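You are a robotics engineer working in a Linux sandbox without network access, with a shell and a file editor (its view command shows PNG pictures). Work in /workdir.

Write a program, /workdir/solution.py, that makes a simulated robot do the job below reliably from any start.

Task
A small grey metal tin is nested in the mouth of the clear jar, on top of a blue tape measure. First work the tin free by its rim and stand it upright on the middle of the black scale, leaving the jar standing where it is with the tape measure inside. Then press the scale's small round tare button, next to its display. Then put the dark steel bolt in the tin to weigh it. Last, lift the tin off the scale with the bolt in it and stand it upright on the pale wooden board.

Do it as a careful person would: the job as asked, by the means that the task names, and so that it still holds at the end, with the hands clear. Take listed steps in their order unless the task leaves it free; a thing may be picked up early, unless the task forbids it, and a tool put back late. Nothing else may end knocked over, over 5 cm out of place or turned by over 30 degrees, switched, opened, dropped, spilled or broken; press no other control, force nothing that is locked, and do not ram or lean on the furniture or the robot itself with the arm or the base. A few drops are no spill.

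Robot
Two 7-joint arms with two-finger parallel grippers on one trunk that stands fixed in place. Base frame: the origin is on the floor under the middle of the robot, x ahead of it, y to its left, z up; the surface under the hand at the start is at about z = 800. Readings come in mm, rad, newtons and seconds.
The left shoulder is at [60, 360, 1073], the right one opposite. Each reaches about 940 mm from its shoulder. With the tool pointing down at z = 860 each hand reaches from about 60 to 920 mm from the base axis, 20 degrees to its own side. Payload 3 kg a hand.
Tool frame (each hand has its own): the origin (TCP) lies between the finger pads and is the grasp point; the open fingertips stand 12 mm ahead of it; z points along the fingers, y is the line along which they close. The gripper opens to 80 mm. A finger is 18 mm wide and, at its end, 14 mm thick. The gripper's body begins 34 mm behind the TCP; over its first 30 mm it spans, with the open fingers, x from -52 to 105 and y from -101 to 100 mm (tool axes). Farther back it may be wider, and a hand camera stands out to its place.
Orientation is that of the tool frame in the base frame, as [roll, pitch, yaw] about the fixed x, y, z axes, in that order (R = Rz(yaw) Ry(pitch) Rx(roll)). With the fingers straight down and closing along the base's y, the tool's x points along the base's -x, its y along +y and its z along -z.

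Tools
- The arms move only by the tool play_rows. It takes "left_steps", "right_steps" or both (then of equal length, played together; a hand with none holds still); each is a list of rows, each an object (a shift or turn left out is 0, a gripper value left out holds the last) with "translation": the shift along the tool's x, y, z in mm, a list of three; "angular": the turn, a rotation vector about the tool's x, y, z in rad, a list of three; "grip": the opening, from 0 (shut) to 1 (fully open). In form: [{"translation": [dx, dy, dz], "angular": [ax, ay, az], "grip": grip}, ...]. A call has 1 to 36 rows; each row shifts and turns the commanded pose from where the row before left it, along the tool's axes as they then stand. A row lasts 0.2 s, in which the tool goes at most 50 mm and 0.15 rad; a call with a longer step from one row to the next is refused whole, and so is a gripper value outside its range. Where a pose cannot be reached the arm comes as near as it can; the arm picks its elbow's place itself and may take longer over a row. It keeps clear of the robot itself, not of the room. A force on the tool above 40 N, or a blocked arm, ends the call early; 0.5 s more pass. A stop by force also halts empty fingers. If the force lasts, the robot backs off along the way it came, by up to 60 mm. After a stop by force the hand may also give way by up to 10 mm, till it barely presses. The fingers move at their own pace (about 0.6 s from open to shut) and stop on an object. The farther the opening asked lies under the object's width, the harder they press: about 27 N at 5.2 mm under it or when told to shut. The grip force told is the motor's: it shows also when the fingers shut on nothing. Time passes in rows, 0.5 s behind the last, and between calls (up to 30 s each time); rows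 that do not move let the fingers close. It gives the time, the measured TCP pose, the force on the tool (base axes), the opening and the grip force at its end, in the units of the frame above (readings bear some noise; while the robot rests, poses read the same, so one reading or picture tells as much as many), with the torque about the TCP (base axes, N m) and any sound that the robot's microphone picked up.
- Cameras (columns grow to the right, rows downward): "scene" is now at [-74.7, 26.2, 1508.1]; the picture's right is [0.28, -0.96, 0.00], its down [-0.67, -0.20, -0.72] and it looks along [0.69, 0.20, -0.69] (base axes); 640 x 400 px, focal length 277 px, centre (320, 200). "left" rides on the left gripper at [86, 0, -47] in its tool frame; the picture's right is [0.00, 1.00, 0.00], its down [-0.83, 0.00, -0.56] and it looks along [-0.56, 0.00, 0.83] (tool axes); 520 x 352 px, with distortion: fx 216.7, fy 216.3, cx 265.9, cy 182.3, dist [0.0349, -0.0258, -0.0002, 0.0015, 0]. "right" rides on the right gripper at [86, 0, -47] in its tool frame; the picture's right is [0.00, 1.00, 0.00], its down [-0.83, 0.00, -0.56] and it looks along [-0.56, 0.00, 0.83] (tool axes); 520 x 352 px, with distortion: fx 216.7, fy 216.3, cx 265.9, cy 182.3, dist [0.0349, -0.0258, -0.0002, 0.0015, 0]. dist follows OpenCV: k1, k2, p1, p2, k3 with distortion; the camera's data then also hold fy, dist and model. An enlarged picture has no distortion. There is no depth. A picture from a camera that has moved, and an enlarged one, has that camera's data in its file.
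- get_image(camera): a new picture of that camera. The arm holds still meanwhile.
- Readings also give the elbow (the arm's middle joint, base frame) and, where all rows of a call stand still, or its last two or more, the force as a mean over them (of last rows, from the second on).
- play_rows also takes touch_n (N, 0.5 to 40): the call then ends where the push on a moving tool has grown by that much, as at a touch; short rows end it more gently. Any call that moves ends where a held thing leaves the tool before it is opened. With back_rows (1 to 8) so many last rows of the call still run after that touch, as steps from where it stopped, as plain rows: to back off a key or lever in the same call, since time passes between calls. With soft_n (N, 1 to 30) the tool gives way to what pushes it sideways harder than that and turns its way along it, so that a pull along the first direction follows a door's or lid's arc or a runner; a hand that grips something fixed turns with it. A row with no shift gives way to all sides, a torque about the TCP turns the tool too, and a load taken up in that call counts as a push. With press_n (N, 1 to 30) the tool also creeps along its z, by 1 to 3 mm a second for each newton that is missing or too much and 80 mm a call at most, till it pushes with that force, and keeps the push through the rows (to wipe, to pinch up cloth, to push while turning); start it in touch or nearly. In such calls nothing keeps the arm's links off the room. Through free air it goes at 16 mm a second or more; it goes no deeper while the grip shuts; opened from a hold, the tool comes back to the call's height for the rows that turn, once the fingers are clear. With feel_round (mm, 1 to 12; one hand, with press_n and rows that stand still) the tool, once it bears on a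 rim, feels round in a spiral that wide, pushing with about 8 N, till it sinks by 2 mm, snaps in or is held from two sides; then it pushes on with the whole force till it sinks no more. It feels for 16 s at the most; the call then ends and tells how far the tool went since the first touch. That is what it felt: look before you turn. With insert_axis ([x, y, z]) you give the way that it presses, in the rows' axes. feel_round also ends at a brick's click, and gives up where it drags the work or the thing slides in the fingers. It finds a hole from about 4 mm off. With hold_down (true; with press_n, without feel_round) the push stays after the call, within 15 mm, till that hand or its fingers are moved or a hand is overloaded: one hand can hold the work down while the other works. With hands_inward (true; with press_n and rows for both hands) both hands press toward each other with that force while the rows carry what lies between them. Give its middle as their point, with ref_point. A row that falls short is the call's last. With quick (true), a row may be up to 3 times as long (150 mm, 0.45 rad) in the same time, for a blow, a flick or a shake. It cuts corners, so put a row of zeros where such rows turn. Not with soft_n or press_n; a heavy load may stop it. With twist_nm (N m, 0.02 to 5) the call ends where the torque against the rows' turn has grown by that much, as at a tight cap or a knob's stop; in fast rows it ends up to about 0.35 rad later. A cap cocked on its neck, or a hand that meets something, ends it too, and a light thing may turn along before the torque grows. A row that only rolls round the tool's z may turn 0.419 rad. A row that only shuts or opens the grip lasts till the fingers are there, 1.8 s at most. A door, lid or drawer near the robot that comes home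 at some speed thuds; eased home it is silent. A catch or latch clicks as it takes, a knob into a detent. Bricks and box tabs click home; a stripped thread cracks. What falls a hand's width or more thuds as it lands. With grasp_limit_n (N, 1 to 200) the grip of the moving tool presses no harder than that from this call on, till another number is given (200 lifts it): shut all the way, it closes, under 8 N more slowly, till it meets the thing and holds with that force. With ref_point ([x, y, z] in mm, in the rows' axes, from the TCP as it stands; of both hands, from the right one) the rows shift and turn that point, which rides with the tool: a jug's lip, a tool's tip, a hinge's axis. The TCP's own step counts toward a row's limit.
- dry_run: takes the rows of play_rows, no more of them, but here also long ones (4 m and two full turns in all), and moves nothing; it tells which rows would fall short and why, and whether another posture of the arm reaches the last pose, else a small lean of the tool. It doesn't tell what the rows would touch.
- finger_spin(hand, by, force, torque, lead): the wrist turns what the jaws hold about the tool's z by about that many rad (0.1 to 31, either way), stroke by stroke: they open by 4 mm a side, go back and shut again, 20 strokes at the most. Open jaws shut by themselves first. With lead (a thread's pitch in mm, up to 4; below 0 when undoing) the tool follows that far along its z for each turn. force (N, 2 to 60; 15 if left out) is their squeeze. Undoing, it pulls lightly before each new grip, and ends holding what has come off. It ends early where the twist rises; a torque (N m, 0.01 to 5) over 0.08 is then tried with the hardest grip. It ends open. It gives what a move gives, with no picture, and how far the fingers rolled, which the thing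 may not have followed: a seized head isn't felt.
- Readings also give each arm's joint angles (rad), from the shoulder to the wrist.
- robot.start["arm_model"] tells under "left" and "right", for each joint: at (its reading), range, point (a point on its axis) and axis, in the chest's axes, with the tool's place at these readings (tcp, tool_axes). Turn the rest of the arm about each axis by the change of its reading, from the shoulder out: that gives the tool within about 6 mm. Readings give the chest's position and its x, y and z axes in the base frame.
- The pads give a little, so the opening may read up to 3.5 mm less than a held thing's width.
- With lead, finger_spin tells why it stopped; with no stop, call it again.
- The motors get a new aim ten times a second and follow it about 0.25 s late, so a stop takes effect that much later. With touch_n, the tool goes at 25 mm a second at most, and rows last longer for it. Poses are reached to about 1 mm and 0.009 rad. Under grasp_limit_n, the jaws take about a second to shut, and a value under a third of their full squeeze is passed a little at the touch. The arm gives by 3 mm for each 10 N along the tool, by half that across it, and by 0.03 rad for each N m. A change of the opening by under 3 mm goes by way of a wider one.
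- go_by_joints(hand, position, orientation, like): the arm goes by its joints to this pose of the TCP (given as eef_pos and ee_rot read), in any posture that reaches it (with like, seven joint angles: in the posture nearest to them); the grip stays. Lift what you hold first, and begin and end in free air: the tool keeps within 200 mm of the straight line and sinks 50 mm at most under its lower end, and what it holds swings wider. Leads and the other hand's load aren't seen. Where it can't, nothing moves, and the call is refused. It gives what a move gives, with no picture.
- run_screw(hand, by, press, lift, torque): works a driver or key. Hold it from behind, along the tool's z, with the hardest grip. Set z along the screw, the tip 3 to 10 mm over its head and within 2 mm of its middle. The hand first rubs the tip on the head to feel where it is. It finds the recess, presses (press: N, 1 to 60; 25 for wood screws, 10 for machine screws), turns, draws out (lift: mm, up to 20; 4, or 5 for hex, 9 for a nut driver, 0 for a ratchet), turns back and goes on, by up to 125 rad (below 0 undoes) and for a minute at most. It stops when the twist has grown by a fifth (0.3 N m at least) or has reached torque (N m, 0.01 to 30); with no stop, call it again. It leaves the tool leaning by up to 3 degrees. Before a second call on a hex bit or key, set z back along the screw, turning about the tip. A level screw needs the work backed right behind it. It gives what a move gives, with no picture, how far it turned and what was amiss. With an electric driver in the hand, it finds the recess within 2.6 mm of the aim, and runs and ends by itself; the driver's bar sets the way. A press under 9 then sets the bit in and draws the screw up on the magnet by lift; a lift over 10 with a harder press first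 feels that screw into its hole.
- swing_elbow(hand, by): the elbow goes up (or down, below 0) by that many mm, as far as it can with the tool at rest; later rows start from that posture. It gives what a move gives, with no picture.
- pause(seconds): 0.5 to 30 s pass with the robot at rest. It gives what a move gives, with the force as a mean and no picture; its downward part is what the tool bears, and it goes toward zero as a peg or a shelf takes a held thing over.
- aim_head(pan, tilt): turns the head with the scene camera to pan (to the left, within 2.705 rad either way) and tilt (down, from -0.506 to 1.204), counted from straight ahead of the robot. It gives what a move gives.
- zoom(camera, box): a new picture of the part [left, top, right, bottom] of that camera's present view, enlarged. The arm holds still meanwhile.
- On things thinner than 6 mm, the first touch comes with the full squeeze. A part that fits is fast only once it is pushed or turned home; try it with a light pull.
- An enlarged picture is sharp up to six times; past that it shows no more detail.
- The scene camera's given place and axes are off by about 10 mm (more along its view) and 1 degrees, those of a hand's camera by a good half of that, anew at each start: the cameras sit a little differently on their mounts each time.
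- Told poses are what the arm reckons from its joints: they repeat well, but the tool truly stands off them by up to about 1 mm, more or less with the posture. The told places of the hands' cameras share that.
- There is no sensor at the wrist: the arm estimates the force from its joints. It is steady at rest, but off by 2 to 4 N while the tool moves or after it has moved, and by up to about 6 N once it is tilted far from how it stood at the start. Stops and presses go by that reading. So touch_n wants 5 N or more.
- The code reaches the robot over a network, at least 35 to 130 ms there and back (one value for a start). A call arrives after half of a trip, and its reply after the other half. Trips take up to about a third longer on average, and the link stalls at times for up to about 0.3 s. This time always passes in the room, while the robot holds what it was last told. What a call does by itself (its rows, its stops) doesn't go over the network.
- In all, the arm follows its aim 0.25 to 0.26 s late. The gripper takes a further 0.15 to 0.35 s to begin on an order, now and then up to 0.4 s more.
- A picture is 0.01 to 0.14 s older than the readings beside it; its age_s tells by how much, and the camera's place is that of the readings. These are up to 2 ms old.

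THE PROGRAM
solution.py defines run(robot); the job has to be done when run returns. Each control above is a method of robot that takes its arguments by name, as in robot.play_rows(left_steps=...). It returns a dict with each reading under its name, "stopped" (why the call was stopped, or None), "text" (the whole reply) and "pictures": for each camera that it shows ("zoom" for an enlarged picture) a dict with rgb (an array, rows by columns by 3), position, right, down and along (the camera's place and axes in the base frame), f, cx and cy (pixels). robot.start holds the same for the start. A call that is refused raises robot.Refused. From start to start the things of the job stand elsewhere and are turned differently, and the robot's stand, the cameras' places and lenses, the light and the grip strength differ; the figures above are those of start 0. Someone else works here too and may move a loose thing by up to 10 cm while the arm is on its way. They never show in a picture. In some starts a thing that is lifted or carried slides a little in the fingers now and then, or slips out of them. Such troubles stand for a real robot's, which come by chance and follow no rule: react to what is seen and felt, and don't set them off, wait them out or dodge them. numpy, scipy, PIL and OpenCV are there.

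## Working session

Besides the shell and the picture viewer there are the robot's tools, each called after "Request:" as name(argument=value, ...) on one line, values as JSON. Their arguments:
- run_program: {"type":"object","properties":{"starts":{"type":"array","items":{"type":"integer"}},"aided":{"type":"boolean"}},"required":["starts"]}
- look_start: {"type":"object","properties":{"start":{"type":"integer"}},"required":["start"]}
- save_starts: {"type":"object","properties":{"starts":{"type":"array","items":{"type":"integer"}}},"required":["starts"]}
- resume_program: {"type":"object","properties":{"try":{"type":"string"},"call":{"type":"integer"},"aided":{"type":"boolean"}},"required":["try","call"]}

Start 0 reads:
t: 0.0
left_eef_pos: [579.5, 245.0, 1158.2]
left_ee_rot: [3.141, 0.0, 3.141]
left_ft_force: [0.0, 0.0, 0.0]
left_ft_torque: [0.0, 0.0, 0.0]
left_grip_width: 80.1
left_gripper_force: 0.2
left_joint angles: [0.124, -0.096, 0.089, 1.955, 0.009, 1.281, 0.211]
left_elbow: [111.0, 346.0, 1394.9]
right_eef_pos: [607.4, -237.0, 1248.1]
right_ee_rot: [3.141, 0.002, 3.14]
right_ft_force: [0.0, 0.0, 0.0]
right_ft_torque: [0.0, 0.0, 0.0]
right_grip_width: 80.1
right_gripper_force: 0.0
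right_joint angles: [0.136, 0.01, 0.086, 1.6, -0.002, 1.529, 0.223]
right_elbow: [144.1, -340.9, 1388.0]
chest position: [0.1, 0.1, 1072.9]
chest axes: [[1.0, -0.0002, 0.0], [0.0002, 1.0, 0.0], [0.0, 0.0, 1.0]]
head pan, tilt: [0.286, 0.766]
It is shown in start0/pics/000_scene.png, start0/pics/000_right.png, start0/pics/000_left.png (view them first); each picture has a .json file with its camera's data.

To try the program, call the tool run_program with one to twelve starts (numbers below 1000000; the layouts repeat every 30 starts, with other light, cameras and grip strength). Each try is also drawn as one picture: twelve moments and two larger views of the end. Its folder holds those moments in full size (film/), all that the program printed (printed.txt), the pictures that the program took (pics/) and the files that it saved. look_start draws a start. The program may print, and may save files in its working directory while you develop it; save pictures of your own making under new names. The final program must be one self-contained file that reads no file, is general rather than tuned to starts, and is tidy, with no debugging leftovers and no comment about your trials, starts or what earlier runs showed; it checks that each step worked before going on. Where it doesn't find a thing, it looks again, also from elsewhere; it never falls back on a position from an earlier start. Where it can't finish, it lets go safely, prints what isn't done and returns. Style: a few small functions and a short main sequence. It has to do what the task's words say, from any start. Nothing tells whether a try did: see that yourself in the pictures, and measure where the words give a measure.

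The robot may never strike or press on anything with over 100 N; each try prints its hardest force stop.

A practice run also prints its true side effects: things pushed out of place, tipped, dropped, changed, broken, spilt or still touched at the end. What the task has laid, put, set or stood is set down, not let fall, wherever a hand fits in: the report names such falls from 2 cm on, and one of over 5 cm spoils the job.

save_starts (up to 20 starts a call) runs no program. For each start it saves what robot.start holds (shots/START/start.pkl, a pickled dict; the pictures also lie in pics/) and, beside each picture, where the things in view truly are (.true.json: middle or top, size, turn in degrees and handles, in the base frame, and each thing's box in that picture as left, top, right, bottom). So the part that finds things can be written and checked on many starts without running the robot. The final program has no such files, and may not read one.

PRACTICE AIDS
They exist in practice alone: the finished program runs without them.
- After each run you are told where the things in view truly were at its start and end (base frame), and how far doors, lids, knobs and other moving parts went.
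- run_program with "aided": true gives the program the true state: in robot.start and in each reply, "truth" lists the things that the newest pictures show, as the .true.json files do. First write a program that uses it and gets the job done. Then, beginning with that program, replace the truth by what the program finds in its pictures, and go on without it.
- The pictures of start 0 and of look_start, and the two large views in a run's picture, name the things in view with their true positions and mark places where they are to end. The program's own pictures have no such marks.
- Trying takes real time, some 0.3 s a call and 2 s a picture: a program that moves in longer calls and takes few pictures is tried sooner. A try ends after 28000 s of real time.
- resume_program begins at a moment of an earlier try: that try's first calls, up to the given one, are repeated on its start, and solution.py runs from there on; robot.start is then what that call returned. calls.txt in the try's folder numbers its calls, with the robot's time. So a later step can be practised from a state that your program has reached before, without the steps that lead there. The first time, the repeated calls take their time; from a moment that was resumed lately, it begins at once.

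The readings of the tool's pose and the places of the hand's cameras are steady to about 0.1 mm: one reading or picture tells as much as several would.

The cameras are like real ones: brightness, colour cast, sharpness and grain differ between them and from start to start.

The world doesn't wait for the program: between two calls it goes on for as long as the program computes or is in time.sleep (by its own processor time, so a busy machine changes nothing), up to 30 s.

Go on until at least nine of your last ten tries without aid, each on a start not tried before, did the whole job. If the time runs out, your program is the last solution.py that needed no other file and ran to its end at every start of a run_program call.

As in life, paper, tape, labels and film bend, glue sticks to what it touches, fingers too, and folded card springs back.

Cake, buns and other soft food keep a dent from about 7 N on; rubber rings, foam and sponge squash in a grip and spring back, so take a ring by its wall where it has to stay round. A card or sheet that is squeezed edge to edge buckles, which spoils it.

```bash
cd /workdir; ls -laR . | head -50; cat start0/pics/*.json; nproc; python3 -c "import cv2, numpy, scipy; print(cv2.__version__, numpy.__version__, scipy.__version__)"
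```

```text
.:
total 16
drwxr-xr-x  4 agent agent 4096 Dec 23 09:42 .
drwxr-xr-x 22 root  root  4096 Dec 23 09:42 ..
drwxr-xr-x  2 agent agent 4096 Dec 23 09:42 pics
drwxr-xr-x  3 agent agent 4096 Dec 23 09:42 start0

./pics:
total 8
drwxr-xr-x 2 agent agent 4096 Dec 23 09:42 .
drwxr-xr-x 4 agent agent 4096 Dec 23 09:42 ..

./start0:
total 12
drwxr-xr-x 3 agent agent 4096 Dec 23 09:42 .
drwxr-xr-x 4 agent agent 4096 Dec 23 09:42 ..
drwxr-xr-x 2 agent agent 4096 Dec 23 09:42 pics

./start0/pics:
total 936
drwxr-xr-x 2 agent agent   4096 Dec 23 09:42 .
drwxr-xr-x 3 agent agent   4096 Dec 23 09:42 ..
-rw-r--r-- 1 agent agent    271 Jan  1  1970 000_left.json
-rw-r--r-- 1 agent agent 281070 Jan  1  1970 000_left.png
-rw-r--r-- 1 agent agent    271 Jan  1  1970 000_right.json
-rw-r--r-- 1 agent agent 243209 Jan  1  1970 000_right.png
-rw-r--r-- 1 agent agent    193 Jan  1  1970 000_scene.json
-rw-r--r-- 1 agent agent 409413 Jan  1  1970 000_scene.png
{"position": [493.1, 244.6, 1204.8], "right": [0.0012, 1.0, 0.0005], "down": [0.827, -0.0012, 0.5622], "along": [0.5622, -0.0003, -0.827], "f": 216.7, "cx": 265.9, "cy": 182.3, "fy": 216.3, "dist": [0.0349, -0.0258, -0.0002, 0.0015, 0], "model": "radial", "age_s": 0.068}{"position": [522.2, -238.4, 1296.2], "right": [0.0031, 1.0, 0.0], "down": [0.8259, -0.0026, 0.5638], "along": [0.5638, -0.0018, -0.8259], "f": 216.7, "cx": 265.9, "cy": 182.3, "fy": 216.3, "dist": [0.0349, -0.0258, -0.0002, 0.0015, 0], "model": "radial", "age_s": 0.093}{"position": [-74.7, 26.2, 1508.1], "right": [0.2819, -0.9595, 0.0], "down": [-0.6656, -0.1955, -0.7202], "along": [0.691, 0.203, -0.6937], "f": 276.6, "cx": 320.0, "cy": 200.0, "age_s": 0.067}2
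4.12.0 2.3.5 1.16.1
```

View /workdir/start0/pics/000_scene.png

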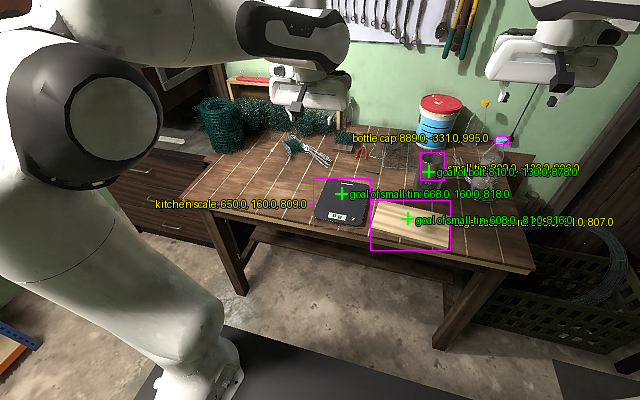

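View /workdir/start0/pics/000_left.png

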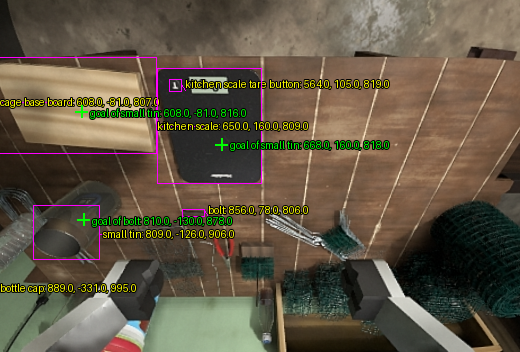

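View /workdir/start0/pics/000_right.png

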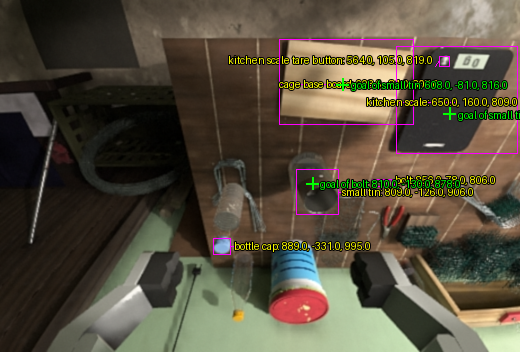

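Request:
save_starts(starts=[0,1,2,3,4,5,6,7,8,9,10,11,12,13,14,15,16,17,18,19])

```text
shots/0: start.pkl, pics/000_scene.true.json, pics/000_right.true.json, pics/000_left.true.json
shots/1: start.pkl, pics/000_scene.true.json, pics/000_right.true.json, pics/000_left.true.json
shots/2: start.pkl, pics/000_scene.true.json, pics/000_right.true.json, pics/000_left.true.json
shots/3: start.pkl, pics/000_scene.true.json, pics/000_right.true.json, pics/000_left.true.json
shots/4: start.pkl, pics/000_scene.true.json, pics/000_right.true.json, pics/000_left.true.json
shots/5: start.pkl, pics/000_scene.true.json, pics/000_right.true.json, pics/000_left.true.json
shots/6: start.pkl, pics/000_scene.true.json, pics/000_right.true.json, pics/000_left.true.json
shots/7: start.pkl, pics/000_scene.true.json, pics/000_right.true.json, pics/000_left.true.json
shots/8: start.pkl, pics/000_scene.true.json, pics/000_right.true.json, pics/000_left.true.json
shots/9: start.pkl, pics/000_scene.true.json, pics/000_right.true.json, pics/000_left.true.json
shots/10: start.pkl, pics/000_scene.true.json, pics/000_right.true.json, pics/000_left.true.json
shots/11: start.pkl, pics/000_scene.true.json, pics/000_right.true.json, pics/000_left.true.json
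shots/12: start.pkl, pics/000_scene.true.json, pics/000_right.true.json, pics/000_left.true.json
shots/13: start.pkl, pics/000_scene.true.json, pics/000_right.true.json, pics/000_left.true.json
shots/14: start.pkl, pics/000_scene.true.json, pics/000_right.true.json, pics/000_left.true.json
shots/15: start.pkl, pics/000_scene.true.json, pics/000_right.true.json, pics/000_left.true.json
shots/16: start.pkl, pics/000_scene.true.json, pics/000_right.true.json, pics/000_left.true.json
shots/17: start.pkl, pics/000_scene.true.json, pics/000_right.true.json, pics/000_left.true.json
shots/18: start.pkl, pics/000_scene.true.json, pics/000_right.true.json, pics/000_left.true.json
shots/19: start.pkl, pics/000_scene.true.json, pics/000_right.true.json, pics/000_left.true.json
```

```bash
cd /workdir; ls -la shots/0 shots/0/pics; cat shots/0/pics/*.true.json; python3 -c "
import pickle
d=pickle.load(open('shots/0/start.pkl','rb'))
for k,v in d.items():
    if k=='pictures':
        for c,p in v.items(): print(c,{a:(b if a!='rgb' else b.shape) for a,b in p.items()})
    else: print(k,repr(v))
"
```

```text
shots/0:
total 1840
drwxr-xr-x  3 agent agent    4096 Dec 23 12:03 .
drwxr-xr-x 22 agent agent    4096 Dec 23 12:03 ..
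drwxr-xr-x  2 agent agent    4096 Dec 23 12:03 pics
-rw-r--r--  1 agent agent 1871156 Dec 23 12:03 start.pkl

shots/0/pics:
total 936
drwxr-xr-x 2 agent agent   4096 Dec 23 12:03 .
drwxr-xr-x 3 agent agent   4096 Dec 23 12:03 ..
-rw-r--r-- 1 agent agent    271 Jan  1  1970 000_left.json
-rw-r--r-- 1 agent agent 272696 Jan  1  1970 000_left.png
-rw-r--r-- 1 agent agent   1191 Jan  1  1970 000_left.true.json
-rw-r--r-- 1 agent agent    271 Jan  1  1970 000_right.json
-rw-r--r-- 1 agent agent 238866 Jan  1  1970 000_right.png
-rw-r--r-- 1 agent agent   1193 Jan  1  1970 000_right.true.json
-rw-r--r-- 1 agent agent    193 Jan  1  1970 000_scene.json
-rw-r--r-- 1 agent agent 406246 Jan  1  1970 000_scene.png
-rw-r--r-- 1 agent agent   1139 Jan  1  1970 000_scene.true.json
{"time_s": 0.0, "things": [{"name": "small tin", "centre": [809.0, -126.0, 906.0], "size": [74.0, 74.0, 70.0], "yaw": -90.0, "tilt": 7, "foot_top_z": [865.0, 946.0], "box": [33, 205, 99, 259]}, {"name": "kitchen scale pan", "top": [668.0, 160.0, 818.0], "size": [146.0, 140.0], "yaw": -90.0}, {"name": "kitchen scale tare button", "centre": [564.0, 105.0, 819.0], "handles": [[564.0, 105.0, 821.0]], "moves": "slides", "axis": [0.0, 0.0, -1.0], "now": -0.0, "shut_open": [0.0, 2.0], "box": [169, 79, 181, 91]}, {"name": "bolt", "centre": [856.0, 78.0, 806.0], "size": [16.0, 50.0, 14.0], "yaw": 173.0, "tilt": 4, "foot_top_z": [797.0, 814.0], "box": [182, 209, 204, 216]}, {"name": "cage base board", "centre": [608.0, -81.0, 807.0], "size": [240.0, 140.0, 15.0], "yaw": 85.0, "tilt": 0, "foot_top_z": [800.0, 815.0], "box": [-14, 57, 156, 153]}, {"name": "kitchen scale", "centre": [650.0, 160.0, 809.0], "size": [170.0, 220.0, 18.0], "yaw": -90.0, "tilt": 0, "foot_top_z": [800.0, 818.0], "box": [157, 68, 261, 183]}, {"name":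 "bottle cap", "centre": [889.0, -331.0, 995.0], "size": [33.0, 33.0, 13.0], "yaw": -70.0, "tilt": 0, "foot_top_z": [988.0, 1001.0], "box": [-40, 279, -23, 298]}]}{"time_s": 0.0, "things": [{"name": "small tin", "centre": [809.0, -126.0, 906.0], "size": [74.0, 74.0, 70.0], "yaw": -90.0, "tilt": 7, "foot_top_z": [865.0, 946.0], "box": [296, 169, 338, 214]}, {"name": "kitchen scale pan", "top": [668.0, 160.0, 818.0], "size": [146.0, 140.0], "yaw": -90.0}, {"name": "kitchen scale tare button", "centre": [564.0, 105.0, 819.0], "handles": [[564.0, 105.0, 821.0]], "moves": "slides", "axis": [0.0, 0.0, -1.0], "now": -0.0, "shut_open": [0.0, 2.0], "box": [439, 56, 449, 66]}, {"name": "bolt", "centre": [856.0, 78.0, 806.0], "size": [16.0, 50.0, 14.0], "yaw": 173.0, "tilt": 4, "foot_top_z": [797.0, 814.0], "box": [372, 179, 391, 186]}, {"name": "cage base board", "centre": [608.0, -81.0, 807.0], "size": [240.0, 140.0, 15.0], "yaw": 85.0, "tilt": 0, "foot_top_z": [800.0, 815.0], "box": [279, 39, 413, 124]}, {"name": "kitchen scale", "centre": [650.0, 160.0, 809.0], "size": [170.0, 220.0, 18.0], "yaw": -90.0, "tilt": 0, "foot_top_z": [800.0, 818.0], "box": [396, 46, 517, 153]}, {"name": "bottle cap", "centre": [889.0, -331.0, 995.0], "size": [33.0, 33.0, 13.0], "yaw": -70.0, "tilt": 0, "foot_top_z": [988.0, 1001.0], "box": [213, 238, 230, 254]}]}{"time_s": 0.0, "things": [{"name": "small tin", "centre": [809.0, -126.0, 906.0], "size": [74.0, 74.0, 70.0], "yaw": -90.0, "tilt": 7, "foot_top_z": [865.0, 946.0], "box": [420, 152, 444, 180]}, {"name": "kitchen scale pan", "top": [668.0, 160.0, 818.0], "size": [146.0, 140.0], "yaw": -90.0}, {"name": "kitchen scale tare button", "centre": [564.0, 105.0, 819.0], "handles": [[564.0, 105.0, 821.0]], "moves": "slides", "axis": [0.0, 0.0, -1.0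], "now": -0.0, "shut_open": [0.0, 2.0]}, {"name": "bolt", "centre": [856.0, 78.0, 806.0], "size": [16.0, 50.0, 14.0], "yaw": 173.0, "tilt": 4, "foot_top_z": [797.0, 814.0]}, {"name": "cage base board", "centre": [608.0, -81.0, 807.0], "size": [240.0, 140.0, 15.0], "yaw": 85.0, "tilt": 0, "foot_top_z": [800.0, 815.0], "box": [370, 200, 450, 250]}, {"name": "kitchen scale", "centre": [650.0, 160.0, 809.0], "size": [170.0, 220.0, 18.0], "yaw": -90.0, "tilt": 0, "foot_top_z": [800.0, 818.0], "box": [313, 178, 370, 227]}, {"name": "bottle cap", "centre": [889.0, -331.0, 995.0], "size": [33.0, 33.0, 13.0], "yaw": -70.0, "tilt": 0, "foot_top_z": [988.0, 1001.0], "box": [495, 136, 508, 144]}]}stopped None
text 't: 0.0\nleft_eef_pos: [579.5, 245.0, 1158.2]\nleft_ee_rot: [3.141, 0.0, 3.141]\nleft_ft_force: [0.0, 0.0, 0.0]\nleft_ft_torque: [0.0, 0.0, 0.0]\nleft_grip_width: 80.1\nleft_gripper_force: 0.2\nleft_joint angles: [0.124, -0.096, 0.089, 1.955, 0.009, 1.281, 0.211]\nleft_elbow: [111.0, 346.0, 1394.9]\nright_eef_pos: [607.4, -237.0, 1248.1]\nright_ee_rot: [3.141, 0.002, 3.14]\nright_ft_force: [0.0, 0.0, 0.0]\nright_ft_torque: [0.0, 0.0, 0.0]\nright_grip_width: 80.1\nright_gripper_force: 0.0\nright_joint angles: [0.136, 0.01, 0.086, 1.6, -0.002, 1.529, 0.223]\nright_elbow: [144.1, -340.9, 1388.0]\nchest position: [0.1, 0.1, 1072.9]\nchest axes: [[1.0, -0.0002, 0.0], [0.0002, 1.0, 0.0], [0.0, 0.0, 1.0]]\nhead pan, tilt: [0.286, 0.766]'
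t 0.0
left_eef_pos [579.5, 245.0, 1158.2]
left_ee_rot [3.141, 0.0, 3.141]
left_ft_force [0.0, 0.0, 0.0]
left_ft_torque [0.0, 0.0, 0.0]
left_grip_width 80.1
left_gripper_force 0.2
left_joint angles [0.124, -0.096, 0.089, 1.955, 0.009, 1.281, 0.211]
left_elbow [111.0, 346.0, 1394.9]
right_eef_pos [607.4, -237.0, 1248.1]
right_ee_rot [3.141, 0.002, 3.14]
right_ft_force [0.0, 0.0, 0.0]
right_ft_torque [0.0, 0.0, 0.0]
right_grip_width 80.1
right_gripper_force 0.0
right_joint angles [0.136, 0.01, 0.086, 1.6, -0.002, 1.529, 0.223]
right_elbow [144.1, -340.9, 1388.0]
chest position [0.1, 0.1, 1072.9]
chest axes [[1.0, -0.0002, 0.0], [0.0002, 1.0, 0.0], [0.0, 0.0, 1.0]]
head pan, tilt [0.286, 0.766]
scene {'position': array([ -74.7,   26.2, 1508.1]), 'right': array([ 0.2819, -0.9595,  0.    ]), 'down': array([-0.6656, -0.1955, -0.7202]), 'along': array([ 0.691 ,  0.203 , -0.6937]), 'f': 276.6, 'cx': 320.0, 'cy': 200.0, 'age_s': 0.067, 'rgb': (400, 640, 3)}
right {'position': array([ 522.2, -238.4, 1296.2]), 'right': array([0.0031, 1.    , 0.    ]), 'down': array([ 0.8259, -0.0026,  0.5638]), 'along': array([ 0.5638, -0.0018, -0.8259]), 'f': 216.7, 'cx': 265.9, 'cy': 182.3, 'fy': 216.3, 'dist': array([ 0.0349, -0.0258, -0.0002,  0.0015,  0.    ]), 'model': 'radial', 'age_s': 0.093, 'rgb': (352, 520, 3)}
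left {'position': array([ 493.1,  244.6, 1204.8]), 'right': array([1.2e-03, 1.0e+00, 5.0e-04]), 'down': array([ 0.827 , -0.0012,  0.5622]), 'along': array([ 5.622e-01, -3.000e-04, -8.270e-01]), 'f': 216.7, 'cx': 265.9, 'cy': 182.3, 'fy': 216.3, 'dist': array([ 0.0349, -0.0258, -0.0002,  0.0015,  0.    ]), 'model': 'radial', 'age_s': 0.068, 'rgb': (352, 520, 3)}
arm_model {'left': {'at': [0.12479, -0.09512, 0.08936, 1.95407, 0.00838, 1.28177, 0.21118], 'range': [[-2.86234, 2.86234], [-1.72788, 1.72788], [-2.86234, 2.86234], [0.10472, 3.03687], [-2.86234, 2.86234], [-0.57596, 3.12414], [-3.64774, 2.07694]], 'point': [[60.0, 360.0, 0.0], [60.0, 360.0, 0.0], [30.2, 363.7, 314.6], [110.4, 346.2, 322.4], [493.2, 263.4, 292.2], [493.2, 263.4, 292.2], [579.3, 245.0, 185.3]], 'axis': [[0.0, 0.0, -1.0], [0.1245, 0.9922, 0.0], [0.0943, -0.0118, -0.9955], [0.2122, 0.9772, 0.0085], [-0.9374, 0.2011, 0.2845], [0.2099, 0.9777, 0.0005], [-0.0006, -0.0004, 1.0]], 'slides': [False, False, False, False, False, False, False], 'tcp': [579.3, 245.0, 85.3], 'tool_axes': [[-1.0, 0.0003, -0.0006], [0.0003, 1.0, 0.0004], [0.0006, 0.0004, -1.0]]}, 'right': {'at': [0.13544, 0.01047, 0.08622, 1.60047, -0.00175, 1.52856, 0.22393], 'range': [[-2.86234, 2.86234], [-1.72788, 1.72788], [-2.86234, 2.86234], [0.10472, 3.03687], [-2.86234, 2.86234], [-0.57596, 3.12414], [-3.64774, 2.07694]], 'point': [[60.0, -360.0, 0.0], [60.0, -360.0, 0.0], [63.3, -359.5, 316.0], [143.8, -341.4, 315.1], [521.3, -256.3, 382.1], [521.3, -256.3, 382.1], [607.4, -237.0, 275.3]], 'axis': [[0.0, 0.0, 1.0], [-0.1351, 0.9908, 0.0], [0.0104, 0.0014, 0.9999], [-0.22, 0.9755, 0.0009], [0.9747, 0.2198, -0.0402], [-0.22, 0.9755, -0.0009], [0.0022, -0.0004, -1.0]], 'slides': [False, False, False, False, False, False, False], 'tcp': [607.6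, -237.1, 175.3], 'tool_axes': [[-1.0, 0.0021, -0.0022], [0.0021, 1.0, -0.0004], [0.0022, -0.0004, -1.0]]}}
```

Request:
save_starts(starts=[20,21,22,23,24,25,26,27,28,29])

```text
shots/20: start.pkl, pics/000_scene.true.json, pics/000_right.true.json, pics/000_left.true.json
shots/21: start.pkl, pics/000_scene.true.json, pics/000_right.true.json, pics/000_left.true.json
shots/22: start.pkl, pics/000_scene.true.json, pics/000_right.true.json, pics/000_left.true.json
shots/23: start.pkl, pics/000_scene.true.json, pics/000_right.true.json, pics/000_left.true.json
shots/24: start.pkl, pics/000_scene.true.json, pics/000_right.true.json, pics/000_left.true.json
shots/25: start.pkl, pics/000_scene.true.json, pics/000_right.true.json, pics/000_left.true.json
shots/26: start.pkl, pics/000_scene.true.json, pics/000_right.true.json, pics/000_left.true.json
shots/27: start.pkl, pics/000_scene.true.json, pics/000_right.true.json, pics/000_left.true.json
shots/28: start.pkl, pics/000_scene.true.json, pics/000_right.true.json, pics/000_left.true.json
shots/29: start.pkl, pics/000_scene.true.json, pics/000_right.true.json, pics/000_left.true.json
```

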